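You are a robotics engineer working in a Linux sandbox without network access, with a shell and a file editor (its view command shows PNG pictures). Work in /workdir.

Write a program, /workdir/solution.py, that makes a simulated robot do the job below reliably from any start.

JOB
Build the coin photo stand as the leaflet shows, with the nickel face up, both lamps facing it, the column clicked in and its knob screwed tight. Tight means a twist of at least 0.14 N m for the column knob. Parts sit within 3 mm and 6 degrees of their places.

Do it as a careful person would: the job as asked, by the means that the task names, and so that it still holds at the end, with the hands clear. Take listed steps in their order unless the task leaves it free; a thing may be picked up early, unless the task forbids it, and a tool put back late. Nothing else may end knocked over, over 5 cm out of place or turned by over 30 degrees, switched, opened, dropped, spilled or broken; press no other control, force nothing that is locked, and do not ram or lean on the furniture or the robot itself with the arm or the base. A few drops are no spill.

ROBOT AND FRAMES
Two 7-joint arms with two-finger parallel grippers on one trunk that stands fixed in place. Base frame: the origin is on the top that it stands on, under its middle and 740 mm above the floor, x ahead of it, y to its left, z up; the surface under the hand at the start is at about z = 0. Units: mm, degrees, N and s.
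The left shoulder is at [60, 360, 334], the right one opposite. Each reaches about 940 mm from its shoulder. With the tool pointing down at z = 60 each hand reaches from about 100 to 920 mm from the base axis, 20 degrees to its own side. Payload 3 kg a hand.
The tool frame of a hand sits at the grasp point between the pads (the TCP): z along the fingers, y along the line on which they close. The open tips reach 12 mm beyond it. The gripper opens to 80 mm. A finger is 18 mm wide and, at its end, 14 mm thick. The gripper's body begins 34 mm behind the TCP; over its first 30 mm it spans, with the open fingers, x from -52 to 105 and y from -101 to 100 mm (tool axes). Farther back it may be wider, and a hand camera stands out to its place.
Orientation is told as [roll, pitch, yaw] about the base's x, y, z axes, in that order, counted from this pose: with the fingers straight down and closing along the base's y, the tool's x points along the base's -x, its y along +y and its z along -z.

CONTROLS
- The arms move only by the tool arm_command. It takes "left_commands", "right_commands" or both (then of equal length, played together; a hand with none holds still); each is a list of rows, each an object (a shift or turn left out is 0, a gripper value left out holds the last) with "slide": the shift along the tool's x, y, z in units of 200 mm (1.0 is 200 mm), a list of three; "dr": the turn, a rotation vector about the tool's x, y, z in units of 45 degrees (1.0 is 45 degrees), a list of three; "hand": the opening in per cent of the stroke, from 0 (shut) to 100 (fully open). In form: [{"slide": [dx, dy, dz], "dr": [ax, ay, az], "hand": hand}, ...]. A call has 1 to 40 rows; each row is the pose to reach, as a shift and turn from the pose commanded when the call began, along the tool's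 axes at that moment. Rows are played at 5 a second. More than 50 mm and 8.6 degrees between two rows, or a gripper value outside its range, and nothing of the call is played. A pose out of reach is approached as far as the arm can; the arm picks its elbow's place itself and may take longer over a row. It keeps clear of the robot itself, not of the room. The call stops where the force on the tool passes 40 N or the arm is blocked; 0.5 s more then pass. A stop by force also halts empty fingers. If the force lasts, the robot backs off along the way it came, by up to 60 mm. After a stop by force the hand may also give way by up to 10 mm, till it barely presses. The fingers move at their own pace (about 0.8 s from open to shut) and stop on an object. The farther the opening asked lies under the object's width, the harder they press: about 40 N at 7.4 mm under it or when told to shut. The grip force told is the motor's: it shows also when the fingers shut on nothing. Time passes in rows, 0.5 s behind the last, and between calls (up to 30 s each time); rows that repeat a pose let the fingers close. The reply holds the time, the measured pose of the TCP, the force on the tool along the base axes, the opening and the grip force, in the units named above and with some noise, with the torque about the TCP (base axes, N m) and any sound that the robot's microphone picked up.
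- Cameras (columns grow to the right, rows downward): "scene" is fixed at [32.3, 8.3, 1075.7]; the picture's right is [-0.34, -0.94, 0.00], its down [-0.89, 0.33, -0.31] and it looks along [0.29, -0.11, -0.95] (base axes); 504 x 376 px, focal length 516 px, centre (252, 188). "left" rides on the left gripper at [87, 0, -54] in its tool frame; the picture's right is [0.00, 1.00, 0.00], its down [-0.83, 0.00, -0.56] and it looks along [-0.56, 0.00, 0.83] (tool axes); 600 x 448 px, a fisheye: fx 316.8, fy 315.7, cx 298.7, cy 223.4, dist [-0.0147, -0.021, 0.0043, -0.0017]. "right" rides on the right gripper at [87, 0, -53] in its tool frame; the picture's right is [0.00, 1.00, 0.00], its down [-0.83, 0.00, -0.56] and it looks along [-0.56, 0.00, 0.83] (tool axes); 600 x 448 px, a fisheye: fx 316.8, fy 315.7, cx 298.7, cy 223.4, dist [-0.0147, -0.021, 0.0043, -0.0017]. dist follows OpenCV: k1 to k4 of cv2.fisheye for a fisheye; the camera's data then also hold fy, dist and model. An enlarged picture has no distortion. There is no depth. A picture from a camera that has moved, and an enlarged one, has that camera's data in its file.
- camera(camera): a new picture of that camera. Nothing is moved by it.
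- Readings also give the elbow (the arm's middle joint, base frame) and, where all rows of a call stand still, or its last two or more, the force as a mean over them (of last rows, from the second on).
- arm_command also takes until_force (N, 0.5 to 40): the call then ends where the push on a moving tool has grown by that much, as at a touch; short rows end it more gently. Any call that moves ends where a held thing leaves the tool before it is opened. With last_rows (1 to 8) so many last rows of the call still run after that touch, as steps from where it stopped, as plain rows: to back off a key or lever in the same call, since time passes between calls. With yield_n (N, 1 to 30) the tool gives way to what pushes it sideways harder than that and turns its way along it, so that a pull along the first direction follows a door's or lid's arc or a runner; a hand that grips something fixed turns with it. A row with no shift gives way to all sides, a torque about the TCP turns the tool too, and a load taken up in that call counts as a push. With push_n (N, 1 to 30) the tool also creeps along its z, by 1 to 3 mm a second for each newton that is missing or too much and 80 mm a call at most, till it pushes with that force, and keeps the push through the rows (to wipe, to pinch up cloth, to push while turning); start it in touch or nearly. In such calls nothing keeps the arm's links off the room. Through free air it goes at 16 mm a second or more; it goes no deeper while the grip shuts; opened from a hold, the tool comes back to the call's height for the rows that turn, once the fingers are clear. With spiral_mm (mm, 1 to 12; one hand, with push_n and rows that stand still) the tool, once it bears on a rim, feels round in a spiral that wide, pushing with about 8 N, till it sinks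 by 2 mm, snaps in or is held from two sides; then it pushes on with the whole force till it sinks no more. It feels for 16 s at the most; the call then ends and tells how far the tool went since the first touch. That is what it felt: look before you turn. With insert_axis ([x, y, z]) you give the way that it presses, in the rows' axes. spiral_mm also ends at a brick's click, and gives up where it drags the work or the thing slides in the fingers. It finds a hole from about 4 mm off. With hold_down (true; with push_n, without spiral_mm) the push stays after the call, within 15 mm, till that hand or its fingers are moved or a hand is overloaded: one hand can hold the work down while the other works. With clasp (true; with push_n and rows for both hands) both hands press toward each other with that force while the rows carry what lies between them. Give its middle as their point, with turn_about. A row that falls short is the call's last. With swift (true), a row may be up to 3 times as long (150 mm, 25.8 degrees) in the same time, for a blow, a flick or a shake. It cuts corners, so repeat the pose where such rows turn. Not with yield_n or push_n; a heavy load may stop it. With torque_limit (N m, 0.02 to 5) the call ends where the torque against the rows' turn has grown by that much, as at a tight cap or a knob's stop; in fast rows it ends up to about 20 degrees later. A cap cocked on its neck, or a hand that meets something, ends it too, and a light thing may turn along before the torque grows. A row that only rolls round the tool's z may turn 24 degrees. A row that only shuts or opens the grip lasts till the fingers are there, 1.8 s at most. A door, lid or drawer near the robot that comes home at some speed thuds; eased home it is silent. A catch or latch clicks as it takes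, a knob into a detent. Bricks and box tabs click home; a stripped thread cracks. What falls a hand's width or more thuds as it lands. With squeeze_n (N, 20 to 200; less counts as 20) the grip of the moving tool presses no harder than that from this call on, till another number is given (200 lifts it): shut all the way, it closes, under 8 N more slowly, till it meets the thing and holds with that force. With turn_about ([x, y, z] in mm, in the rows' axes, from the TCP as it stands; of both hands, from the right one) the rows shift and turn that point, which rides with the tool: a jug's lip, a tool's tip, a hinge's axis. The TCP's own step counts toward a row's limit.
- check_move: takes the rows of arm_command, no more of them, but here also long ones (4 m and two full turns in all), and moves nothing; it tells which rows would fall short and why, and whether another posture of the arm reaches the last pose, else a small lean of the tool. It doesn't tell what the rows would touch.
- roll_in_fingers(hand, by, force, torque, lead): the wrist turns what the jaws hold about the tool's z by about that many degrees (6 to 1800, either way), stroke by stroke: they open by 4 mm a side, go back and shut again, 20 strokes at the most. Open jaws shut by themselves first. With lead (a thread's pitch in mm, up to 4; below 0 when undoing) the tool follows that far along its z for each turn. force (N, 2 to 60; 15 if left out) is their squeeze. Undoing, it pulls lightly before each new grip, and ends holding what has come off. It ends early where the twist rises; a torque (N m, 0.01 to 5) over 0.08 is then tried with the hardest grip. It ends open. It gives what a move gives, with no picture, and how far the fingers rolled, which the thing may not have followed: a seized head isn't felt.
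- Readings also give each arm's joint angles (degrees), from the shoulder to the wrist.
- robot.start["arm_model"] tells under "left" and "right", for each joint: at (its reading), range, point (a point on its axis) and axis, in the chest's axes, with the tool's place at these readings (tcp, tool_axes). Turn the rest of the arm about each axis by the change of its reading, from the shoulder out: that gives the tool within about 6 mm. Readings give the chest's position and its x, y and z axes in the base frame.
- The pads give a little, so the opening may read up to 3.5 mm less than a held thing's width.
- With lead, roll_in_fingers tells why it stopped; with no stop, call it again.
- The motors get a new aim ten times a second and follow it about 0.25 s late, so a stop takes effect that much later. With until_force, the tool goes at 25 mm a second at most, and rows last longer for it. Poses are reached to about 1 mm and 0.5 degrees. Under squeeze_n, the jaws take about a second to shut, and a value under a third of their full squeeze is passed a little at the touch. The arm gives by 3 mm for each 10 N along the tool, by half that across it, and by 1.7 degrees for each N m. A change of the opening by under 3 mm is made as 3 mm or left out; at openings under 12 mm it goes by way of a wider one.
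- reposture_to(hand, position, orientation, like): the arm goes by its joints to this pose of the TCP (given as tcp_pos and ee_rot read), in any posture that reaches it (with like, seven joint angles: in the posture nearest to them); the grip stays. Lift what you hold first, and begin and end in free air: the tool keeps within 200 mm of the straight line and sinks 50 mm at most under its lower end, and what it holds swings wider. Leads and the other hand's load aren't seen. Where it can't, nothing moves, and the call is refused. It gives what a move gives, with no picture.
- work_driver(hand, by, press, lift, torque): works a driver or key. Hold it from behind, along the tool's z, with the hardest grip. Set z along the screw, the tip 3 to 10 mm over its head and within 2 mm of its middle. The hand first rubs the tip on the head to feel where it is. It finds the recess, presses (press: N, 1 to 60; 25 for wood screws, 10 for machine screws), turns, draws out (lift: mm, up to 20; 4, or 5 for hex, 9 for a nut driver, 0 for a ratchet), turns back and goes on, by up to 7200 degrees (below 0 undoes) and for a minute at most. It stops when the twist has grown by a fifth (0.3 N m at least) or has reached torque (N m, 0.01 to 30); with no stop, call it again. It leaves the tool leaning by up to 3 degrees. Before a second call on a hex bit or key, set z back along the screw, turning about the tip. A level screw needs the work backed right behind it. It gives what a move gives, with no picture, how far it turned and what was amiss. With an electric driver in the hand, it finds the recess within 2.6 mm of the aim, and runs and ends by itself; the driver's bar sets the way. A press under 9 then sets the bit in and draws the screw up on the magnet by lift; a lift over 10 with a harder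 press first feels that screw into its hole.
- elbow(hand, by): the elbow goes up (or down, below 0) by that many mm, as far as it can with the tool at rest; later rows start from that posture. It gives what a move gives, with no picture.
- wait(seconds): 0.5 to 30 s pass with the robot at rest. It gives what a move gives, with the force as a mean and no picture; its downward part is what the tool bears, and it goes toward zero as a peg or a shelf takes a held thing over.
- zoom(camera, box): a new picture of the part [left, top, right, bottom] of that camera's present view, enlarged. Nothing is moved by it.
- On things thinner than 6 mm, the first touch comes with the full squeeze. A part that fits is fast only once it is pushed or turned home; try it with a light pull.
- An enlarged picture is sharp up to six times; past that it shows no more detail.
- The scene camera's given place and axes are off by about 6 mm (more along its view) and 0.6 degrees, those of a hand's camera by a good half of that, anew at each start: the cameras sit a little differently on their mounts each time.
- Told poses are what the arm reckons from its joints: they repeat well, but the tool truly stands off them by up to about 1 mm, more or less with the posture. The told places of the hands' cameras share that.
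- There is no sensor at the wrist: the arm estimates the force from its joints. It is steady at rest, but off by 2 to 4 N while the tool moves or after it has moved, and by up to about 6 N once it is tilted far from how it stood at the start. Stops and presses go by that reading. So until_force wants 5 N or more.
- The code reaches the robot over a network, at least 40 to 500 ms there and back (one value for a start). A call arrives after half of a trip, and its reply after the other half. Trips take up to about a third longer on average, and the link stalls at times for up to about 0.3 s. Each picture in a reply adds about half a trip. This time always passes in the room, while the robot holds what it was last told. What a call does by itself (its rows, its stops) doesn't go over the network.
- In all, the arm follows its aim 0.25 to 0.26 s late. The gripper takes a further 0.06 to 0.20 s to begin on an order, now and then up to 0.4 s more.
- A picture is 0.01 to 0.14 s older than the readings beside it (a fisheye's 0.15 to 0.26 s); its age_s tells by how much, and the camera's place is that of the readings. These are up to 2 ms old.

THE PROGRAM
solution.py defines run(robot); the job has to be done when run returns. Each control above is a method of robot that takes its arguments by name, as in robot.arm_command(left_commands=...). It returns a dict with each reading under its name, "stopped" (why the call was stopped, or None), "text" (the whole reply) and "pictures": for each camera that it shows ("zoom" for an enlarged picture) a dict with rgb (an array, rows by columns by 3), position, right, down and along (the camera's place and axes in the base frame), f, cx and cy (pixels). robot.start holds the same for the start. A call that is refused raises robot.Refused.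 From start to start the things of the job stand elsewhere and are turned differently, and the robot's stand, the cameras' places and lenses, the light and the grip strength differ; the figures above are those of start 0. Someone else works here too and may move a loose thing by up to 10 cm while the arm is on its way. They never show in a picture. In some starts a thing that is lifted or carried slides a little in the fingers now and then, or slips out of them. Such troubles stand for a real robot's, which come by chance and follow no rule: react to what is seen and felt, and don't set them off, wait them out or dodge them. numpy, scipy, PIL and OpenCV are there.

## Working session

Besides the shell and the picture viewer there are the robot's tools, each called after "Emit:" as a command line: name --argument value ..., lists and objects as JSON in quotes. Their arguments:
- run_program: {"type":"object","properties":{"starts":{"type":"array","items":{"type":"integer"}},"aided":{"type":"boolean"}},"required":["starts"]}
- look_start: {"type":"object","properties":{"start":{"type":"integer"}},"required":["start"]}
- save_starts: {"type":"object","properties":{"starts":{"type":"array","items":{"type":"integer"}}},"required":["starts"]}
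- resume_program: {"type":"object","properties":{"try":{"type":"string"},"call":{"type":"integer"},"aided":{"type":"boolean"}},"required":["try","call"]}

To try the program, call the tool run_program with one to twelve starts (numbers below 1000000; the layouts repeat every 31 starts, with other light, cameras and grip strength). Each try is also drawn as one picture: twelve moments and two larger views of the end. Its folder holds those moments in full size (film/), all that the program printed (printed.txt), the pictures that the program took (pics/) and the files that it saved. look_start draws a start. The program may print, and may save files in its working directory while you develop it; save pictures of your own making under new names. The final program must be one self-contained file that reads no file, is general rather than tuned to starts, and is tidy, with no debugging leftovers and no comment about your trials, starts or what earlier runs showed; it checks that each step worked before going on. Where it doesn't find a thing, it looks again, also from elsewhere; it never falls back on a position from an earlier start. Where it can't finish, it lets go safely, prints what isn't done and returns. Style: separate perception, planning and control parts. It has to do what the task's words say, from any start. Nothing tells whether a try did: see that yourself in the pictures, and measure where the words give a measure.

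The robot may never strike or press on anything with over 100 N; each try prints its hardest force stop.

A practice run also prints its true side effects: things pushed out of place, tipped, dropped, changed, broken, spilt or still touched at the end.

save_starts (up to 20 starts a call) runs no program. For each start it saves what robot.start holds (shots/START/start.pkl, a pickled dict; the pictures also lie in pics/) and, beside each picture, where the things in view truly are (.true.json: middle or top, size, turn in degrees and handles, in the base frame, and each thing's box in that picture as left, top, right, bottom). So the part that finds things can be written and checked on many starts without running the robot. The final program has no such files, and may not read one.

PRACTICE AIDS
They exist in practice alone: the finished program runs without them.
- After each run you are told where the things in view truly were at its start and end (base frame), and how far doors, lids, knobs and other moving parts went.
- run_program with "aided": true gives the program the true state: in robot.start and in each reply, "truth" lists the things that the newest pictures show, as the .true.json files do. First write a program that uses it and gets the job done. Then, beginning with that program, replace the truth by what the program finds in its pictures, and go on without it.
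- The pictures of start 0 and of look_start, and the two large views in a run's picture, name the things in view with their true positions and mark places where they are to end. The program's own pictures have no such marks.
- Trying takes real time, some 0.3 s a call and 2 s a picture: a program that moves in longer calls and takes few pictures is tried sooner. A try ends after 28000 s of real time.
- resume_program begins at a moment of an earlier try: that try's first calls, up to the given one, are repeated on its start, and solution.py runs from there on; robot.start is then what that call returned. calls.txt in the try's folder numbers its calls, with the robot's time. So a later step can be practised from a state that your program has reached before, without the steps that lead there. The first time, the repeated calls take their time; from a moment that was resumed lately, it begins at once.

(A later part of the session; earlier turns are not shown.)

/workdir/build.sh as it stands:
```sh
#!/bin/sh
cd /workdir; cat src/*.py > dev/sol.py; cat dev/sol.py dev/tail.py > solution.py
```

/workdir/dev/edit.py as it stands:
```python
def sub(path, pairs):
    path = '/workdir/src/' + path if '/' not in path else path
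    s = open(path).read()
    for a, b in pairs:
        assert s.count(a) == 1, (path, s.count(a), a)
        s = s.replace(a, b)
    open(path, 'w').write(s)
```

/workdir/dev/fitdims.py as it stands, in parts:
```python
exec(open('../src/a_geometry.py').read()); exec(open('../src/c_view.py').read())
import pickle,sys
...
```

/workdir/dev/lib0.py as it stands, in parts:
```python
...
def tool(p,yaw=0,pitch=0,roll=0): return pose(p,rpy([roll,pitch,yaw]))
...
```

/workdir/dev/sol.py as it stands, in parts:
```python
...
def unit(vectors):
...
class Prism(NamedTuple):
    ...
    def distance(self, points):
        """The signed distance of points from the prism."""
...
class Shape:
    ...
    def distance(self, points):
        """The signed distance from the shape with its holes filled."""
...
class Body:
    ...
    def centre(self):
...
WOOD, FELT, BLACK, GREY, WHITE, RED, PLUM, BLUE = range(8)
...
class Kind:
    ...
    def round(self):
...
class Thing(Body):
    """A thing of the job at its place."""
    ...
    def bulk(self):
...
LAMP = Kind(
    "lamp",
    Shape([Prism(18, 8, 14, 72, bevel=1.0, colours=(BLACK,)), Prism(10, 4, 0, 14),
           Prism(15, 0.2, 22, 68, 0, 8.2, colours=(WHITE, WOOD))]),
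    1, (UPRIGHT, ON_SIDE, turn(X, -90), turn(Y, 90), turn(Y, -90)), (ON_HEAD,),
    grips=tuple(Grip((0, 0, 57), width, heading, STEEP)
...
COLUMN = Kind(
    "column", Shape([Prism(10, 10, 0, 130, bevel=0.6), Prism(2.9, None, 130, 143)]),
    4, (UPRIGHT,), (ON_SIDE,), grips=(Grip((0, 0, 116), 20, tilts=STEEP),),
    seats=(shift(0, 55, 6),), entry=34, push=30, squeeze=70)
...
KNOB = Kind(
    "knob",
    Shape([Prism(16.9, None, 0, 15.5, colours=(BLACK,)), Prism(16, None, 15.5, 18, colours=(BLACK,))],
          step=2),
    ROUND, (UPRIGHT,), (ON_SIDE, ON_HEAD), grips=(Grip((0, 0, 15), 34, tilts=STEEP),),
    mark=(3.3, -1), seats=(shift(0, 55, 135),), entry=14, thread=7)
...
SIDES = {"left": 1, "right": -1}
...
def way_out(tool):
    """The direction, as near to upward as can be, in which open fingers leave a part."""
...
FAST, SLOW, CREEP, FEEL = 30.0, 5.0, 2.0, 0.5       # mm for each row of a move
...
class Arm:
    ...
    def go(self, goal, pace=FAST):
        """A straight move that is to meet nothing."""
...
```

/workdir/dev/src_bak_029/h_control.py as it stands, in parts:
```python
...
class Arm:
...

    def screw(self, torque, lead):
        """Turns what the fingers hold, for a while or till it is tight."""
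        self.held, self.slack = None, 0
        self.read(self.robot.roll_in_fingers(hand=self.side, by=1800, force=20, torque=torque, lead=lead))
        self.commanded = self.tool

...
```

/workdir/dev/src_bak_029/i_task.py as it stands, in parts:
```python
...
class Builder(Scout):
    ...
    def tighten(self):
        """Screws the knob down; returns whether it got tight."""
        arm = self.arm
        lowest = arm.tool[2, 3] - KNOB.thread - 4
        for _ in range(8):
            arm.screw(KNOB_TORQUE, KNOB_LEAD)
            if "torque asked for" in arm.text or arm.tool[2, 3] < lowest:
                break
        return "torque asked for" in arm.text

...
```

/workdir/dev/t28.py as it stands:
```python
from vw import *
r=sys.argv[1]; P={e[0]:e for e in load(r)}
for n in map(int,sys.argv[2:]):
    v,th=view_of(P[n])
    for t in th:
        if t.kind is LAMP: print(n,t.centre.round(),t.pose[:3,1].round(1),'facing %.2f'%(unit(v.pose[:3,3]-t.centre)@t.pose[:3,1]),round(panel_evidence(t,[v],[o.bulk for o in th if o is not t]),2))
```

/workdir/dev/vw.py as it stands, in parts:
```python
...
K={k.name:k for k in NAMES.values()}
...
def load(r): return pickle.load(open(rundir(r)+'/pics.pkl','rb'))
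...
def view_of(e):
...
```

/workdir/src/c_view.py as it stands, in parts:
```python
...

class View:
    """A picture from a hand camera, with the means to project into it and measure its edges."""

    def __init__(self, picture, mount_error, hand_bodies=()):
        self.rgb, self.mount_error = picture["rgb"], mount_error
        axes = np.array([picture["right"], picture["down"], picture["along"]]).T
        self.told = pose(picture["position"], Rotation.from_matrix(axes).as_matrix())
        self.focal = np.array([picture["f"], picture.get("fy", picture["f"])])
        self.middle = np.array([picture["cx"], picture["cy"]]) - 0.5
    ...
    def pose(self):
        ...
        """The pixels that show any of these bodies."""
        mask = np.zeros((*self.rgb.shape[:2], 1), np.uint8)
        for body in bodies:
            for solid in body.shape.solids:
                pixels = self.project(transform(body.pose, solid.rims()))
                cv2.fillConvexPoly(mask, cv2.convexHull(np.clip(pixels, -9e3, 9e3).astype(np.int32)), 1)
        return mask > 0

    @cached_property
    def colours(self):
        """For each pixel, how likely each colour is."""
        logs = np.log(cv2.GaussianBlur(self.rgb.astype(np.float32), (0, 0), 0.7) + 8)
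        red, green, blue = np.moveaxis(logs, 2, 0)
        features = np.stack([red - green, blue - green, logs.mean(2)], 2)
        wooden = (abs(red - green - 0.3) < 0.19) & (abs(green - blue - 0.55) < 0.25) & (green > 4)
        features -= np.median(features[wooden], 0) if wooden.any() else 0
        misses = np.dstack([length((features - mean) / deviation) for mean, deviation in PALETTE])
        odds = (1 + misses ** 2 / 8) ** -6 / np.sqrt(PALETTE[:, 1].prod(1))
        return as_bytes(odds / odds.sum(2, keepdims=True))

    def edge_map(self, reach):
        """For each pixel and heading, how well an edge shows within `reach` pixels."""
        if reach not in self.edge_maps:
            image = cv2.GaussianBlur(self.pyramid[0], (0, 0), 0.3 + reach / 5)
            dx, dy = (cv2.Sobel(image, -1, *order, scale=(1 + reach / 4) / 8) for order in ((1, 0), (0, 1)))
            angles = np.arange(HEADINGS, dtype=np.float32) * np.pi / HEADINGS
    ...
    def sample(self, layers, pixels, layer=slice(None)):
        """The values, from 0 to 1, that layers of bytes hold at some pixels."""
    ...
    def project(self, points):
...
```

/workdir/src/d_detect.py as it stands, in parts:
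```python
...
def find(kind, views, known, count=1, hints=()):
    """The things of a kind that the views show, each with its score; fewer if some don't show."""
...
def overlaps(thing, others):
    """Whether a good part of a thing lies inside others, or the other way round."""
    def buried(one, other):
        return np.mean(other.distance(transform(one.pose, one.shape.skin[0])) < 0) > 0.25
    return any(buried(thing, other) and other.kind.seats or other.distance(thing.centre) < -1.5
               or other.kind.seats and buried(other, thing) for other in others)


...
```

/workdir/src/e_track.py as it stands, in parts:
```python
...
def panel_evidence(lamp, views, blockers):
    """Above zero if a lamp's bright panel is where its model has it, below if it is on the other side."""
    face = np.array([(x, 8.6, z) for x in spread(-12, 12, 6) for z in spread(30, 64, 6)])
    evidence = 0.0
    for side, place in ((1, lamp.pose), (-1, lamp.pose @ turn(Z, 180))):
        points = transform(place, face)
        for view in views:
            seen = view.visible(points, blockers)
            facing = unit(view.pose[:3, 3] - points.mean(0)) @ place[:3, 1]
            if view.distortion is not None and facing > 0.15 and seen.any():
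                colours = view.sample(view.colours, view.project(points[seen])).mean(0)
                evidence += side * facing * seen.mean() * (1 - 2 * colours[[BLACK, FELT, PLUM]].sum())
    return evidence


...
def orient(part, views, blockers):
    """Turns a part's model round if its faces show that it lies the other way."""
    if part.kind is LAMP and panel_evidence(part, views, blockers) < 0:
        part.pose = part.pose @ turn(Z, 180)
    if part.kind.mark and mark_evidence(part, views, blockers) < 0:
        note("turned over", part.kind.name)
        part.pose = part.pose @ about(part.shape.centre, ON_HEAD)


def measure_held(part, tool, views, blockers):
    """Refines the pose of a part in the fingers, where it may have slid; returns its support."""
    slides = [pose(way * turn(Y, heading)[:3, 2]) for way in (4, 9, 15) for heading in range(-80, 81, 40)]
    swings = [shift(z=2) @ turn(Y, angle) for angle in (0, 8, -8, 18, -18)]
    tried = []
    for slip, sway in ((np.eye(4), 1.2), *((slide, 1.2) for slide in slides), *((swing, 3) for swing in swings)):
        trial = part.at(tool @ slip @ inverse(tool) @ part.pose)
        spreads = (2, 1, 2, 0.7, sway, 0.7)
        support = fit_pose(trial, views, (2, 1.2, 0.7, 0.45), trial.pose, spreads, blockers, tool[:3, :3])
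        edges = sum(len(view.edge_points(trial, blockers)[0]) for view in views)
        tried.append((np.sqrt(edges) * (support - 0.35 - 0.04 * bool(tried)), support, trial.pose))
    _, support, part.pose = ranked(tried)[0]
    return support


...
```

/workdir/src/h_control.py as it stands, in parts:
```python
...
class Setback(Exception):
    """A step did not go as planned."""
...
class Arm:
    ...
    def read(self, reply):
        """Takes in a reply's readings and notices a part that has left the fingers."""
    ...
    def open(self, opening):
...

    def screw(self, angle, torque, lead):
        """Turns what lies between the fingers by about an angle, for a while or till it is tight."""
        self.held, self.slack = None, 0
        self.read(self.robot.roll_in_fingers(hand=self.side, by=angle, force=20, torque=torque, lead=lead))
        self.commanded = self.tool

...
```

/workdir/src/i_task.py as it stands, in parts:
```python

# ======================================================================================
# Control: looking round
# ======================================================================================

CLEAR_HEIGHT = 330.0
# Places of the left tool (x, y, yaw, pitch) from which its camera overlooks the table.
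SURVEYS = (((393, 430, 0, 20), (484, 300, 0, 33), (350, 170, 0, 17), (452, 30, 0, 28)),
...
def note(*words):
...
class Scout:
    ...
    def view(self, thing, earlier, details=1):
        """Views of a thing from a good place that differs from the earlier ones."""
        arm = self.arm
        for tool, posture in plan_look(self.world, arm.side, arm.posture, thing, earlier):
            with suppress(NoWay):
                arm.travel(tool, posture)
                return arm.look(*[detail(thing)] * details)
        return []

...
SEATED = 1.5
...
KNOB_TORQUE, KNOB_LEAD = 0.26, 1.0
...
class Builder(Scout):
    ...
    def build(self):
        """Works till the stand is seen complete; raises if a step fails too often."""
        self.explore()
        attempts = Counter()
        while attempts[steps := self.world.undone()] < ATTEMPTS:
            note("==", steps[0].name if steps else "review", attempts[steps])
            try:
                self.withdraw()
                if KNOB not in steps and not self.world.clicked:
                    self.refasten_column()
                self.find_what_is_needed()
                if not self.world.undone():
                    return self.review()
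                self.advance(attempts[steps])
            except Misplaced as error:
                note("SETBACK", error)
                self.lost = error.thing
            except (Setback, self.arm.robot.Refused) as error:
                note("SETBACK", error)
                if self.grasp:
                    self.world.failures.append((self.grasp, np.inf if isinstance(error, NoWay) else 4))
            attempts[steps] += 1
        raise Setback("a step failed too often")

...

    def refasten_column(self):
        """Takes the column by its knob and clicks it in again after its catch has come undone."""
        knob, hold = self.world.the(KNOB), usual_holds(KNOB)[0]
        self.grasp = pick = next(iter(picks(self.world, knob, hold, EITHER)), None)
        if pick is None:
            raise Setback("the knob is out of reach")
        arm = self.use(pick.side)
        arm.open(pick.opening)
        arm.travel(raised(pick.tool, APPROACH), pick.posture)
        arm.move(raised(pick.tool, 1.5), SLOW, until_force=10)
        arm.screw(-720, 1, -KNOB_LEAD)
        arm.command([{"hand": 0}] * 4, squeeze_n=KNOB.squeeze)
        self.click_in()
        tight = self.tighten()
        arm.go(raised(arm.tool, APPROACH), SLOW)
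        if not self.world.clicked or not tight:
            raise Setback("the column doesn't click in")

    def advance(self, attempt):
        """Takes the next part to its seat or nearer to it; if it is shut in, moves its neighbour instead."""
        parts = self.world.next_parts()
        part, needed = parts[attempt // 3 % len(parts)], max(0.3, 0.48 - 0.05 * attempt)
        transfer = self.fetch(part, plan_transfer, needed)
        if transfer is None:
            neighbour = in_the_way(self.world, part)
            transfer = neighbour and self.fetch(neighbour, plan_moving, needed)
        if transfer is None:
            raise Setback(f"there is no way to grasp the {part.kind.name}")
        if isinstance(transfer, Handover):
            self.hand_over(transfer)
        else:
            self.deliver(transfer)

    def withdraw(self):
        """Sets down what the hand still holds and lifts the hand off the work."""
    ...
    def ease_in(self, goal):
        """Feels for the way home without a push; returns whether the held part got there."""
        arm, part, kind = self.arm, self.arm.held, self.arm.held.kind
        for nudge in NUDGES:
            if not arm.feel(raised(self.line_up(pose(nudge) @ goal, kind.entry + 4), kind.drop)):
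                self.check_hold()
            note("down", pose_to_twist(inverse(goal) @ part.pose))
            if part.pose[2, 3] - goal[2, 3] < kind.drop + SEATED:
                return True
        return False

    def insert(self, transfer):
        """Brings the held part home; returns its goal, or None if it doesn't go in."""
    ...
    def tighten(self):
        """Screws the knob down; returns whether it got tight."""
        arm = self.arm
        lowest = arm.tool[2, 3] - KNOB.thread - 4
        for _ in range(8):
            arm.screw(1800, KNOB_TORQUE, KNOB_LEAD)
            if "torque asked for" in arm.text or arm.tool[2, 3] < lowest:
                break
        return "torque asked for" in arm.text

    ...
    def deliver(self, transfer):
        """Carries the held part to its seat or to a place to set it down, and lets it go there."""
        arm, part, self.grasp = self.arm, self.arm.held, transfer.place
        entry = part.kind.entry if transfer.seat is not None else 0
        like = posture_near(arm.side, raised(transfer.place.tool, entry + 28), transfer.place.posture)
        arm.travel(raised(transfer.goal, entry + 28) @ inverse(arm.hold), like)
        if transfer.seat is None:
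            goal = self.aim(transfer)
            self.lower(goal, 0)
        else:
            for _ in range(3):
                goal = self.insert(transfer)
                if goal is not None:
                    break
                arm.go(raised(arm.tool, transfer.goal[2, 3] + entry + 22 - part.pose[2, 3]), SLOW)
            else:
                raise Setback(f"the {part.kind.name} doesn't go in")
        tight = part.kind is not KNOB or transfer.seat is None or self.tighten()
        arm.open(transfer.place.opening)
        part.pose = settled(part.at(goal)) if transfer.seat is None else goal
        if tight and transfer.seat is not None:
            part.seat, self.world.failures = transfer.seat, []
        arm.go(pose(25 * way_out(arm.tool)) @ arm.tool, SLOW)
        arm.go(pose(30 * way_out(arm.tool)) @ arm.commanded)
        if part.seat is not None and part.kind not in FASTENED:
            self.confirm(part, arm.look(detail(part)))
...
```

```bash
cd /workdir && grep -h " roll " runs/0*/log.txt | sed -E 's/.* M \[[^]]*\] *//' | sed -E 's/-?[0-9]+(\.[0-9]+)?/N/g' | cut -c1-330 | sort | uniq -c | sort -rn | head -12; grep -n "class World" -A95 src/g_plan.py
```

```text
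    323 STOP stops so far: N, the hardest at N N fingers rolled: N strokes: N stopped: the jaws are shut, and hold nothing
     71 fingers rolled: N strokes: N
     33 STOP fingers rolled: N strokes: N stopped: the twist at the wrist rose to the torque asked for
     24 STOP stops so far: N, the hardest at N N fingers rolled: N strokes: N stopped: the twist at the wrist rose to the torque asked for
     22 STOP stops so far: N, the hardest at N N stopped: the force on the tool passed its limit at N N (the readings are from after the stop); the commanded pose is now the measured one fingers rolled: N strokes: N
     17 stops so far: N, the hardest at N N fingers rolled: N strokes: N
      5 STOP stops so far: N, the hardest at N N fingers rolled: N strokes: N stopped: the grip shut on nothing
      4 STOP heard: pop stops so far: N, the hardest at N N fingers rolled: N strokes: N stopped: the jaws are shut, and hold nothing
      3 STOP heard: thud stops so far: N, the hardest at N N stopped: the force on the tool passed its limit at N N (the readings are from after the stop); the commanded pose is now the measured one fingers rolled: N strokes: N
      3 STOP heard: pop stops so far: N, the hardest at N N fingers rolled: N strokes: N stopped: it has come off its thread and is still held
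      1 STOP heard: thud stops so far: N, the hardest at N N fingers rolled: N strokes: N stopped: the jaws are shut, and hold nothing
      1 STOP heard: snap stops so far: N, the hardest at N N fingers rolled: N strokes: N stopped: the jaws are shut, and hold nothing
69:class World:
70-    """What stands where, and how much room that leaves."""
71-
72-    def __init__(self):
73-        self.things = []
74-        self.postures = {side: PARKED for side in SIDES}
75-        self.wall = NEAREST_WALL
76-        self.unexplored = [HIGH_LAYER]
77-        self.clicked = False        # whether the column was last heard to click in
78-        self.failures = []          # the grasps that failed in the present step, each with its penalty
79-
80-    def the(self, kind):
81-        return next(thing for thing in self.things if thing.kind is kind)
82-
83-    def count(self, kind):
84-        return sum(thing.kind is kind for thing in self.things)
85-
86-    def parts(self):
87-        return [thing for thing in self.things if thing.kind.seats]
88-
89-    def loose_parts(self):
90-        return [part for part in self.parts() if part.seat is None]
91-
92-    def movable_parts(self):
93-        return [part for part in self.parts() if part.seat is None or part.kind not in FASTENED]
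94-
95-    def next_parts(self):
96-        """The loose parts that would do for the next step."""
97-        return [part for part in self.loose_parts() if part.kind in self.undone()[:1]]
98-
99-    def undone(self):
100-        """The steps whose parts are not in their seats."""
101-        seated = [part.kind for part in self.parts() if part.seat is not None]
102-        return tuple(kind for index, kind in enumerate(STEPS) if STEPS[:index + 1].count(kind) > seated.count(kind))
103-
104-    def free_seats(self, kind):
105-        return [seat for seat in kind.seats if not any(thing.seat is seat for thing in self.things)]
106-
107-    def forget(self, thing):
108-        self.things = [other for other in self.things if other is not thing]
109-
110-    def add(self, thing):
111-        self.things.append(thing)
112-        if thing.kind is BASE:
113-            for part in self.things:
114-                if part.seat is not None:
115-                    part.pose = thing.pose @ part.seat
116-
117-    def move_base(self, place):
118-        """Gives the base a new pose; the parts on it go along."""
119-        base = self.the(BASE)
120-        motion = place @ inverse(base.pose)
121-        for thing in self.things:
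122-            if thing is base or thing.seat is not None:
123-                thing.pose = motion @ thing.pose
124-
125-    def doubt(self, grasp):
126-        """The cost of a grasp for being like others that have failed."""
127-        return sum(penalty for failed, penalty in self.failures
128-                   if failed.side == grasp.side and apart(failed.tool, grasp.tool) < 12)
129-
130-    def blockers(self, *ignore):
131-        return [thing.bulk for thing in self.things if thing not in ignore]
132-
133-    def obstacles(self, side, *ignore, parked=True):
134-        other = opposite(side)
135-        arm = arm_body(other, tuple(PARKED if parked else self.postures[other]))
136-        return [*room_bodies(self.wall), *self.unexplored, arm, *self.blockers(*ignore)]
137-
138-    def seat_pose(self, seat):
139-        return self.the(BASE).pose @ seat
140-
141-    def depth(self, part):
142-        """How far a loose part reaches down into one of its seats."""
143-        offsets = [part.pose[:3, 3] - self.seat_pose(seat)[:3, 3] for seat in part.kind.seats]
144-        return max([0] + [part.kind.entry - z for x, y, z in offsets if np.hypot(x, y) < 6])
145-
146-
147-@lru_cache
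148-def room_bodies(wall):
149-    """The table, the walls, the shelf and the robot's fixed parts."""
150-    prisms = [Prism(2000, 2000, -200, 0), Prism(200, 2000, 0, 2000, 970), Prism(200, 2000, 715, 2000, 700),
151-              Prism(2000, 200, 0, 2000, 0, wall - 200), *ROBOT_FEET.shape.solids]
152-    return [Body(Shape([prism]), np.eye(4)) for prism in prisms]
153-
154-
155-@lru_cache
156-def arm_body(side, posture):
157-    tools, balls = forward(side, posture)
158-    centres, radii = [*balls[0], transform(tools[0], -60 * Z)], [*BALL_RADII, 115]
159-    return Body(Shape([Prism(radius, None, z - radius, z + radius, x, y)
160-                       for (x, y, z), radius in zip(centres, radii)]), np.eye(4))
161-
162-
163-def gaps(points, rooms, obstacles):
164-    """For each obstacle and each set of points, the least spare room, up to NEAR."""
```

```bash
cd /workdir && export OMP_NUM_THREADS=1 && cat > dev/e1.py <<'EOF'
from edit import sub
import re
s=open('/workdir/src/i_task.py').read()
a=s.index('    def refasten_column(self):'); b=s.index('    def advance(self, attempt):')
open('/workdir/src/i_task.py','w').write(s[:a]+s[b:])
sub('i_task.py',[
('''            note("==", steps[0].name if steps else "review", attempts[steps])
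            try:
                self.withdraw()
                if KNOB not in steps and not self.world.clicked:
                    self.refasten_column()
''','''            note("==", steps[0].name if steps else "review", attempts[steps])
            if COLUMN not in steps and not self.world.clicked:
                raise Setback("the column has come out of its catch")
            try:
                self.withdraw()
'''),
('''            if part.pose[2, 3] - goal[2, 3] < kind.drop + SEATED:
''','''            if part.pose[2, 3] - goal[2, 3] < kind.drop + SEATED or not self.world.clicked:
'''),
('''            arm.screw(1800, KNOB_TORQUE, KNOB_LEAD)
            if "torque asked for" in arm.text or arm.tool[2, 3] < lowest:
''','''            arm.screw(KNOB_TORQUE, KNOB_LEAD)
            if arm.stopped or arm.tool[2, 3] < lowest:
'''),
])
sub('h_control.py',[
('''    def screw(self, angle, torque, lead):
        """Turns what lies between the fingers by about an angle, for a while or till it is tight."""''',
'''    def screw(self, torque, lead):
        """Screws down what lies between the fingers, for some turns or till it is tight."""'''),
('by=angle, force=20','by=1800, force=20')])
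sub('e_track.py',[
('((np.eye(4), 1.2), *((slide, 1.2) for slide in slides), *((swing, 3) for swing in swings))','((np.eye(4), 0.3), *((slide, 0.3) for slide in slides), *((swing, 3) for swing in swings))'),
('''            facing = unit(view.pose[:3, 3] - points.mean(0)) @ place[:3, 1]
            if view.distortion is not None and facing > 0.15 and seen.any():
                colours = view.sample(view.colours, view.project(points[seen])).mean(0)
                evidence += side * facing * seen.mean() * (1 - 2 * colours[[BLACK, FELT, PLUM]].sum())
''','''            facing = unit(view.pose[:3, 3] - points.mean(0)) @ place[:3, 1] - GRAZING
            if view.distortion is not None and facing > 0 and seen.any():
                shade = np.median(shades(255 * view.sample(view.rgb, view.project(points[seen]))), 0) - view.wood
                between = -0.9 + 0.65 * max(0, place[2, 1])     # a face that looks up gets more light
                evidence += side * facing * seen.mean() * np.clip((shade[2] - between) / 0.3, -1, 1)
'''),
('panel_evidence(part, views, blockers) < 0:','panel_evidence(part, views, blockers) < -0.05:'),
('''# ======================================================================================


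def same_poses''','''# ======================================================================================

GRAZING = 0.25      # the sine of the angle under which a glossy face shows its surroundings


def same_poses'''),
])
sub('c_view.py',[
('''        logs = np.log(cv2.GaussianBlur(self.rgb.astype(np.float32), (0, 0), 0.7) + 8)
        red, green, blue = np.moveaxis(logs, 2, 0)
        features = np.stack([red - green, blue - green, logs.mean(2)], 2)
        wooden = (abs(red - green - 0.3) < 0.19) & (abs(green - blue - 0.55) < 0.25) & (green > 4)
        features -= np.median(features[wooden], 0) if wooden.any() else 0
''','''        features = shades(cv2.GaussianBlur(self.rgb.astype(np.float32), (0, 0), 0.7)) - self.wood
'''),
('''    @cached_property
    def colours(self):''','''    @cached_property
    def wood(self):
        """The shade of the table's wood."""
        blurred = cv2.GaussianBlur(self.rgb.astype(np.float32), (0, 0), 0.7)
        features = shades(blurred)
        wooden = (abs(features[..., 0] - 0.3) < 0.19) & (abs(features[..., 1] + 0.55) < 0.25) & (blurred[..., 1] > 46.6)
        return np.median(features[wooden], 0) if wooden.any() else np.zeros(3, np.float32)

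    @cached_property
    def colours(self):'''),
('''class View:''','''def shades(rgb):
    """For each pixel log(R/G), log(B/G) and log brightness."""
    red, green, blue = np.moveaxis(np.log(rgb + 8), -1, 0)
    return np.stack([red - green, blue - green, (red + green + blue) / 3], -1)


class View:'''),
])
EOF
cd dev && python3 e1.py && cd .. && ./build.sh && cd dev && python3 t28.py 033_start40 260 267 289 294 322 333 340 && time python3 t25.py 033_start41 033_start66 033_start34 029_start41 2>&1 | cut -c1-170
```

```text
260 [319. 452.   8.] [ 0. -0. -1.] facing -0.98 0.73
260 [382. 366.  44.] [-0.2 -1.   0. ] facing -0.35 0.07
267 [320. 453.   8.] [ 0.  0. -1.] facing -1.00 0.75
267 [382. 366.  44.] [-0.2 -1.   0. ] facing -0.53 0.24
289 [550. 320.  36.] [-0.9 -0.5  0. ] facing -0.51 0.24
289 [382. 366.  44.] [-0.2 -1.   0. ] facing -0.32 -0.01
294 [552. 321.  36.] [ 0.9  0.5 -0. ] facing -0.00 0.0
294 [382. 366.  44.] [-0.2 -1.   0. ] facing -0.32 0.0
322 [398. 103.  46.] [-0.3 -0.9  0. ] facing 0.00 0.0
322 [382. 366.  44.] [-0.2 -1.   0. ] facing 0.80 0.55
333 [398. 103.  46.] [-0.3 -0.9  0. ] facing -0.67 0.0
333 [382. 366.  44.] [-0.2 -1.   0. ] facing 0.59 0.34
340 [398. 103.  46.] [-0.3 -0.9  0. ] facing -0.91 -0.22
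340 [379. 370.  42.] [-0.2 -1.  -0. ] facing -0.66 0.41
033_start41 573 macro camera eye [-0.3  0.   0.9] [ 0.7 -0.3 -0.3  0.8 -0.4  2.2 -0.2] -> 0.7 [-0.  -0.4  0.3  0.   0.1  0. ]
033_start41 611 macro camera eye [-0.4  0.   0.9] [ 0.7 -0.2 -0.3  0.   1.  -3.4  0.6] -> 0.63 [ 0.5 -0.   0.  -0.6  1.4 -0.3]
033_start41 31
033_start66 658 knob eye [-0.9 -0.   0.4] [ 0.7 -0.1 -0.2  0.9  0.1 -1.9 -0. ] -> 0.63 [-0.2 -0.2  1.2  0.1 -0.2 -0. ]
033_start66 30
033_start34 26
029_start41 285 lamp eye [0.  0.7 0.7] [ 0.6  1.4 -0.6  0.2  0.2 -1.6  0.4] -> 0.73 [-0.3 -1.1  1.5 -0.5 -0.3 -0. ]
029_start41 557 macro camera eye [-0.3  0.   0.9] [ 0.7 -0.2 -0.1  0.2  0.   2.5 -0. ] -> 0.71 [ 0.1 -0.2 -0.2 -0.1 -0.  -0. ]
029_start41 715 lamp eye [-0.3 -0.   1. ] [ 0.8 -1.9 -1.5  1.4 -0.5  0.4  0.5] -> 0.85 [-3.4 -1.4  3.2 -0.2 -1.5  0.8]
029_start41 28
real	1m49.466s
user	1m48.195s
sys	0m0.646s
```

```bash
cd /workdir && python3 - <<'EOF'
import sys; sys.path.insert(0,'dev')
from edit import sub
sub('i_task.py',[('''        arm.go(pose(25 * way_out(arm.tool)) @ arm.tool, SLOW)
        arm.go(pose(30 * way_out(arm.tool)) @ arm.commanded)
''','''        with suppress(NoWay):
            arm.go(pose(25 * way_out(arm.tool)) @ arm.tool, SLOW)
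            arm.go(pose(30 * way_out(arm.tool)) @ arm.commanded)
''')])
EOF
./build.sh; grep -E "^[0-9]+ camera|# (==|found|SETBACK|inspect)" runs/033_start73/log.txt | awk '/^[0-9]+ camera/{n=$1; next} {print n, $0}' | cut -c1-130 | head -60; ls runs/033_start73 | head -20
```

```text
39    # found leaflet 0.72 [582.64 -96.18 132.83] [0.46 0.01 0.89]
39    # found stage parts board 0.8 [333.99 194.63   9.78] [-0.  0.  1.]
39    # found camera parts board 0.62 [ 330.13 -318.     12.82] [-0. -0.  1.]
39    # found camera arm 0.96 [ 270.03 -279.69   18.43] [-0.01  0.01  1.  ]
39    # found spacer 0.74 [ 399.35 -378.59   44.73] [0. 0. 1.]
39    # found coin stage 0.76 [306.   127.15  18.16] [-0.02  0.04  1.  ]
39    # found column 0.72 [ 401.82 -252.41   78.91] [-0.  0.  1.]
39    # found macro camera 0.69 [ 331.46 -422.6    48.64] [0.   0.02 1.  ]
39    # found diffuser tube 0.66 [384.31 139.69  27.79] [0. 0. 1.]
39    # found nickel capsule 0.61 [293.31 288.73  11.56] [ 0.06 -0.04  1.  ]
39    # found knob 0.66 [ 233.63 -417.76   16.04] [-0.01 -0.06  1.  ]
39    # found lamp 0.63 [632.84  91.87  22.35] [ 0.99 -0.12  0.01]
39    # found lamp 0.59 [218.39 331.6   35.88] [ 0. -0.  1.]
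71    # == coin stage 0
80    # inspect 0.76 [-0.5   0.99  0.07]
85    # inspect 0.81 [-0.28  0.18  0.04]
110    # == nickel capsule 0
115    # inspect 0.82 [0.22 1.62 0.18]
120    # inspect 0.82 [-0.23  0.27 -0.19]
145    # == diffuser tube 0
149    # inspect 0.9 [0.63 0.52 0.08]
154    # inspect 0.92 [ 0.26 -0.29 -0.32]
180    # == lamp 0
190    # inspect 0.0 [ 0. -0.  0.]
190    # SETBACK the lamp is not where it was
190    # == lamp 1
202    # found lamp 0.43 [ 572.02 -295.29   40.08] [0.03 0.04 1.  ]
215    # inspect 0.84 [-0.5   0.41 -0.14]
215    # SETBACK the arm finds no way there
215    # == lamp 2
247    # inspect 0.85 [-0.34  0.64 -0.15]
252    # inspect 0.91 [-0.17  0.46  0.02]
278    # == lamp 0
291    # inspect 0.01 [0.85 0.66 0.47]
291    # SETBACK the lamp is not where it was
291    # == lamp 1
341    # found lamp 0.5 [391.37 358.13  17.61] [-0.11  0.99 -0.  ]
350    # inspect 0.83 [-0.47  0.72  0.2 ]
358    # inspect 0.86 [0.12 0.19 0.1 ]
368    # == lamp 2
380    # inspect 0.82 [-0.09  0.91 -0.17]
388    # inspect 0.86 [ 0.8  -0.47 -0.25]
416    # == column 0
421    # inspect 0.66 [-0.02  0.08  0.  ]
427    # inspect 0.85 [0.04 0.15 0.13]
442    # == spacer 0
457    # inspect 0.75 [ 0.33 -0.37 -0.08]
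462    # inspect 0.84 [ 0.17 -0.59 -0.02]
489    # == camera arm 0
494    # inspect 0.84 [-0.38 -0.3  -0.27]
500    # inspect 0.83 [ 0.94  0.48 -0.36]
527    # == knob 0
536    # inspect 0.68 [-0.03  0.3  -0.11]
549    # inspect 0.73 [ 0.17 -0.38  0.06]
562    # == knob 1
573    # inspect 0.75 [-0.79 -0.48  0.09]
579    # inspect 0.74 [0.04 0.3  0.01]
603    # == macro camera 0
615    # inspect 0.71 [ 0.13 -0.54 -0.21]
620    # inspect 0.73 [ 0.25 -0.1  -0.34]
calls.txt
film
film.png
log.txt
pics
pics.pkl
printed.txt
solution.py
world.pkl
```

```bash
cd /workdir/dev && export OMP_NUM_THREADS=1 && grep -E "^[0-9]+ camera" ../runs/033_start73/log.txt | head -14 | tr '\n' ' '; python3 vw.py 033_start73 $(grep -E "^[0-9]+ camera" ../runs/033_start73/log.txt | head -4 | cut -d' ' -f1) 190 350 raw
```

```text
8 camera 13 camera 17 camera 20 camera 28 camera 33 camera 36 camera 39 camera 43 camera 47 camera 53 camera 62 camera 66 camera 71 camera 
```

View /workdir/dev/m.png

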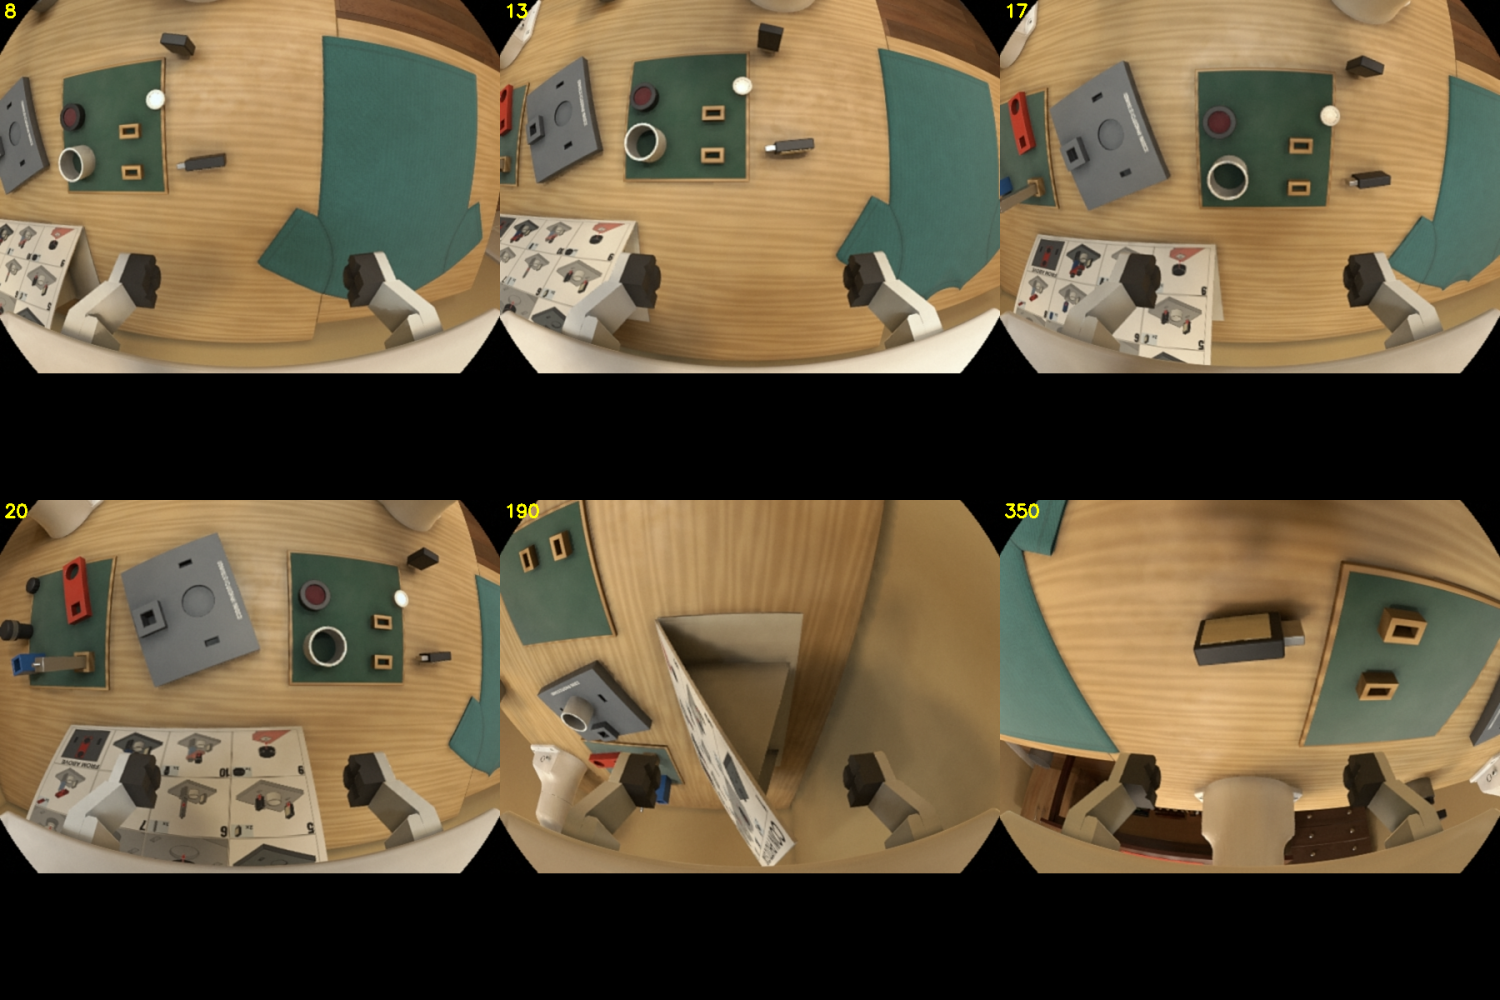

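```bash
cd /workdir && export OMP_NUM_THREADS=1 && python3 - <<'EOF'
import sys; sys.path.insert(0,'dev')
from edit import sub
sub('d_detect.py',[('other.kind.seats or other.distance(thing.centre) < -1.5','other.kind.seats or other.bulk.distance(thing.centre) < -1.5')])
EOF
./build.sh; cat > dev/t30.py <<'EOF'
# replay the survey's search
from vw import *
for r in sys.argv[1:]:
    P=[e for e in load(r) if e[2]=='camera']; first=[e for e in P if not e[5]]; later=P[len(first)]
    E={h:next(e[6] for e in P[len(first):] if e[1]==h) for h in SIDES}
    views=[view_of((*e[:6],E[e[1]],e[7]))[0] for e in first]
    things=[Thing(K[k],p) for k,p,s in later[5] if k!='lamp']
    print(r,[(round(s,2),t.centre.round()) for s,t in find(LAMP,views,things,2)])
EOF
cd dev; python3 t30.py 033_start73 029_start42 025_start11
```

```text
033_start73 [(np.float64(0.59), array([218., 332.,  36.])), (np.float64(0.5), array([391., 359.,  18.]))]
029_start42 [(np.float64(0.59), array([218., 330.,  35.])), (np.float64(0.5), array([391., 357.,  17.]))]
025_start11 [(np.float64(0.59), array([218., 333.,  36.])), (np.float64(0.5), array([391., 360.,  18.]))]
```

```bash
cd /workdir && ./build.sh && rm -rf dev/src_bak_034 && cp -r src dev/src_bak_034
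```

```text
(no output)
```

Emit:
run_program --starts '[44,45,46,62,63,64]'

```text
start 44: the program ran to its end; ended at 775 s after 510 calls; force stops 0; side effects: none; picture: runs/034_start44/film.png
truly, at the start (base frame, mm): photo stand base middle [354.0, 28.0, 20.0], turned 82.0 degrees; coin stage middle [229.0, 267.0, 18.0], turned 84.0 degrees; nickel capsule middle [306.0, 313.0, 13.0], turned 146.0 degrees; diffuser tube middle [343.0, 246.0, 28.0], turned 11.0 degrees; plug-in lamp middle [332.0, 372.0, 44.0], turned 106.0 degrees; plug-in lamp middle [401.0, 367.0, 44.0], turned 72.0 degrees; height spacer middle [313.0, -325.0, 46.0], turned -70.0 degrees; camera arm middle [330.0, -190.0, 18.0], turned 0.0 degrees; macro camera middle [424.0, -277.0, 49.0], turned -89.0 degrees; square column middle [405.0, -155.0, 80.0], turned -90.0 degrees; column knob middle [183.0, -245.0, 10.0], turned 85.0 degrees; photo stand leaflet middle [584.0, 155.0, 133.0], turned -94.0 degrees; camera parts board middle [335.0, -220.0, 14.0], turned -90.0 degrees; stage parts board middle [329.0, 284.0, 11.0], turned -89.0 degrees
truly, at the end (base frame, mm): photo stand base middle [354.0, 27.0, 20.0], turned 82.0 degrees; coin stage middle [376.0, 25.0, 28.0], turned -90.0 degrees; nickel capsule middle [375.0, 24.0, 39.0], turned -13.0 degrees; diffuser tube middle [376.0, 25.0, 44.0], turned 138.0 degrees; plug-in lamp middle [385.0, 89.0, 46.0], turned -8.0 degrees; plug-in lamp middle [366.0, -41.0, 46.0], turned 172.0 degrees; height spacer middle [299.0, 35.0, 78.0], turned 172.0 degrees; camera arm middle [339.0, 30.0, 125.0], turned 82.0 degrees; macro camera middle [375.0, 25.0, 129.0], turned 127.0 degrees; column knob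 middle [299.0, 35.0, 146.0], turned -132.0 degrees
The stand is built.

start 45: the program ran to its end; ended at 1240 s after 617 calls; force stops 0; side effects: none; picture: runs/034_start45/film.png
truly, at the start (base frame, mm): photo stand base middle [373.0, 33.0, 20.0], turned 92.0 degrees; coin stage middle [296.0, 255.0, 18.0], turned 56.0 degrees; nickel capsule middle [233.0, 429.0, 5.0], turned 75.0 degrees; diffuser tube middle [396.0, 225.0, 28.0], turned 43.0 degrees; plug-in lamp middle [340.0, 379.0, 44.0], turned 176.0 degrees; plug-in lamp middle [434.0, 387.0, 44.0], turned -12.0 degrees; height spacer middle [509.0, -205.0, 16.0], turned -47.0 degrees; camera arm middle [233.0, -140.0, 18.0], turned -95.0 degrees; macro camera middle [339.0, -409.0, 19.0], turned 150.0 degrees; square column middle [405.0, -155.0, 80.0], turned -90.0 degrees; column knob middle [249.0, -292.0, 18.0], turned -56.0 degrees; photo stand leaflet middle [612.0, 109.0, 133.0], turned -90.0 degrees; camera parts board middle [335.0, -220.0, 14.0], turned -90.0 degrees; stage parts board middle [335.0, 295.0, 11.0], turned -90.0 degrees
truly, at the end (base frame, mm): photo stand base middle [372.0, 33.0, 20.0], turned 92.0 degrees; coin stage middle [395.0, 34.0, 28.0], turned -36.0 degrees; nickel capsule middle [395.0, 34.0, 39.0], turned 91.0 degrees; diffuser tube middle [395.0, 34.0, 44.0], turned -30.0 degrees; plug-in lamp middle [392.0, 100.0, 46.0], turned 2.0 degrees; plug-in lamp middle [396.0, -32.0, 46.0], turned -178.0 degrees; height spacer middle [317.0, 32.0, 78.0], turned 92.0 degrees; camera arm middle [357.0, 32.0, 125.0], turned 90.0 degrees; macro camera middle [394.0, 32.0, 130.0], turned -74.0 degrees; square column middle [317.0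, 32.0, 78.0], turned -89.0 degrees; column knob middle [317.0, 32.0, 146.0], turned -113.0 degrees
The stand is built.

start 46: the program ran to its end; ended at 1458 s after 767 calls; force stops 0; side effects: none; picture: runs/034_start46/film.png
truly, at the start (base frame, mm): photo stand base middle [381.0, 64.0, 20.0], turned -87.0 degrees; coin stage middle [291.0, 278.0, 18.0], turned 94.0 degrees; nickel capsule middle [263.0, 399.0, 13.0], turned 9.0 degrees; diffuser tube middle [370.0, 259.0, 28.0], turned 52.0 degrees; plug-in lamp middle [309.0, 347.0, 44.0], turned -119.0 degrees; plug-in lamp middle [168.0, 182.0, 8.0], turned 131.0 degrees; height spacer middle [320.0, -372.0, 16.0], turned -168.0 degrees; camera arm middle [233.0, -131.0, 18.0], turned -128.0 degrees; macro camera middle [373.0, -287.0, 49.0], turned -61.0 degrees; square column middle [407.0, -145.0, 80.0], turned -86.0 degrees; column knob middle [213.0, -249.0, 15.0], turned -38.0 degrees; photo stand leaflet middle [627.0, 35.0, 133.0], turned -79.0 degrees; camera parts board middle [341.0, -215.0, 14.0], turned -86.0 degrees; stage parts board middle [334.0, 297.0, 11.0], turned -89.0 degrees
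truly, at the end (base frame, mm): photo stand base middle [381.0, 64.0, 20.0], turned -87.0 degrees; coin stage middle [360.0, 63.0, 28.0], turned 23.0 degrees; nickel capsule middle [361.0, 63.0, 39.0], turned -82.0 degrees; diffuser tube middle [360.0, 63.0, 44.0], turned -95.0 degrees; plug-in lamp middle [363.0, -4.0, 46.0], turned -177.0 degrees; plug-in lamp middle [355.0, 128.0, 46.0], turned 3.0 degrees; height spacer middle [437.0, 67.0, 78.0], turned 3.0 degrees; camera arm middle [397.0, 65.0, 125.0], turned -87.0 degrees; macro camera middle [360.0, 63.0, 129.0], turned -28.0 degrees; column knob middle [436.0, 67.0, 146.0], turned 130.0 degrees
The stand is built.

start 62: the program ran to its end; ended at 1119 s after 631 calls; force stops 0; side effects: none; picture: runs/034_start62/film.png
truly, at the start (base frame, mm): photo stand base middle [362.0, -76.0, 20.0], turned -87.0 degrees; coin stage middle [228.0, 153.0, 18.0], turned 175.0 degrees; nickel capsule middle [299.0, 314.0, 9.0], turned -93.0 degrees; diffuser tube middle [404.0, 166.0, 28.0], turned -100.0 degrees; plug-in lamp middle [228.0, 292.0, 44.0], turned 4.0 degrees; plug-in lamp middle [493.0, 266.0, 18.0], turned -126.0 degrees; height spacer middle [431.0, -261.0, 46.0], turned -142.0 degrees; camera arm middle [238.0, -264.0, 18.0], turned -75.0 degrees; macro camera middle [326.0, -432.0, 49.0], turned 90.0 degrees; square column middle [386.0, -262.0, 80.0], turned -89.0 degrees; column knob middle [258.0, -388.0, 18.0], turned -123.0 degrees; photo stand leaflet middle [609.0, 52.0, 133.0], turned -98.0 degrees; camera parts board middle [318.0, -329.0, 14.0], turned -89.0 degrees
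truly, at the end (base frame, mm): photo stand base middle [362.0, -76.0, 20.0], turned -87.0 degrees; coin stage middle [341.0, -77.0, 28.0], turned 0.0 degrees; nickel capsule middle [340.0, -76.0, 39.0], turned 179.0 degrees; diffuser tube middle [341.0, -76.0, 44.0], turned -112.0 degrees; plug-in lamp middle [343.0, -142.0, 46.0], turned -177.0 degrees; plug-in lamp middle [337.0, -11.0, 46.0], turned 3.0 degrees; height spacer middle [417.0, -73.0, 78.0], turned 2.0 degrees; camera arm middle [377.0, -75.0, 125.0], turned -88.0 degrees; macro camera middle [340.0, -76.0, 129.0], turned -28.0 degrees; column knob middle [417.0, -73.0, 146.0], turned 147.0 degrees
The stand is built.

start 63: the program ran to its end; ended at 974 s after 586 calls; force stops 0; side effects: none; picture: runs/034_start63/film.png
truly, at the start (base frame, mm): photo stand base middle [301.0, 36.0, 20.0], turned 121.0 degrees; coin stage middle [288.0, 214.0, 18.0], turned 144.0 degrees; nickel capsule middle [260.0, 371.0, 13.0], turned -147.0 degrees; diffuser tube middle [381.0, 258.0, 28.0], turned 14.0 degrees; plug-in lamp middle [206.0, 303.0, 36.0], turned 176.0 degrees; plug-in lamp middle [500.0, 402.0, 8.0], turned 110.0 degrees; height spacer middle [522.0, -289.0, 16.0], turned -90.0 degrees; camera arm middle [333.0, -170.0, 18.0], turned 9.0 degrees; macro camera middle [335.0, -325.0, 49.0], turned 41.0 degrees; square column middle [405.0, -155.0, 80.0], turned -90.0 degrees; column knob middle [259.0, -321.0, 18.0], turned -178.0 degrees; photo stand leaflet middle [620.0, 0.0, 133.0], turned -83.0 degrees; stage parts board middle [335.0, 295.0, 11.0], turned -90.0 degrees; camera parts board middle [335.0, -220.0, 14.0], turned -90.0 degrees
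truly, at the end (base frame, mm): photo stand base middle [301.0, 36.0, 20.0], turned 121.0 degrees; coin stage middle [320.0, 47.0, 28.0], turned -168.0 degrees; nickel capsule middle [320.0, 47.0, 39.0], turned 93.0 degrees; diffuser tube middle [320.0, 47.0, 44.0], turned 180.0 degrees; plug-in lamp middle [354.0, -10.0, 46.0], turned -149.0 degrees; plug-in lamp middle [286.0, 104.0, 46.0], turned 31.0 degrees; height spacer middle [254.0, 8.0, 78.0], turned 121.0 degrees; camera arm middle [288.0, 28.0, 125.0], turned 121.0 degrees; macro camera middle [319.0, 47.0, 130.0], turned -18.0 degrees; column knob middle [254.0, 8.0, 146.0], turned 137.0 degrees
The stand is built.

start 64: the program ran to its end; ended at 908 s after 534 calls; force stops 0; side effects: none; picture: runs/034_start64/film.png
truly, at the start (base frame, mm): photo stand base middle [318.0, 35.0, 20.0], turned 38.0 degrees; coin stage middle [286.0, 270.0, 18.0], turned -85.0 degrees; nickel capsule middle [231.0, 353.0, 13.0], turned 71.0 degrees; diffuser tube middle [353.0, 241.0, 28.0], turned 89.0 degrees; plug-in lamp middle [233.0, 470.0, 18.0], turned 178.0 degrees; plug-in lamp middle [440.0, 409.0, 36.0], turned -179.0 degrees; height spacer middle [273.0, -168.0, 46.0], turned -157.0 degrees; camera arm middle [327.0, -201.0, 18.0], turned -2.0 degrees; macro camera middle [349.0, -301.0, 49.0], turned -1.0 degrees; square column middle [404.0, -169.0, 80.0], turned -92.0 degrees; column knob middle [220.0, -227.0, 18.0], turned -115.0 degrees; photo stand leaflet middle [573.0, -17.0, 133.0], turned -89.0 degrees; stage parts board middle [335.0, 295.0, 11.0], turned -90.0 degrees; camera parts board middle [331.0, -231.0, 14.0], turned -92.0 degrees
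truly, at the end (base frame, mm): photo stand base middle [318.0, 35.0, 20.0], turned 38.0 degrees; coin stage middle [331.0, 17.0, 28.0], turned 133.0 degrees; nickel capsule middle [331.0, 17.0, 39.0], turned 108.0 degrees; diffuser tube middle [331.0, 18.0, 44.0], turned 50.0 degrees; plug-in lamp middle [280.0, -23.0, 46.0], turned 128.0 degrees; plug-in lamp middle [384.0, 58.0, 46.0], turned -52.0 degrees; height spacer middle [284.0, 79.0, 78.0], turned 128.0 degrees; camera arm middle [308.0, 47.0, 125.0], turned 37.0 degrees; macro camera middle [330.0, 18.0, 130.0], turned 112.0 degrees; column knob middle [284.0, 79.0, 146.0], turned -34.0 degrees
The stand is built.
```

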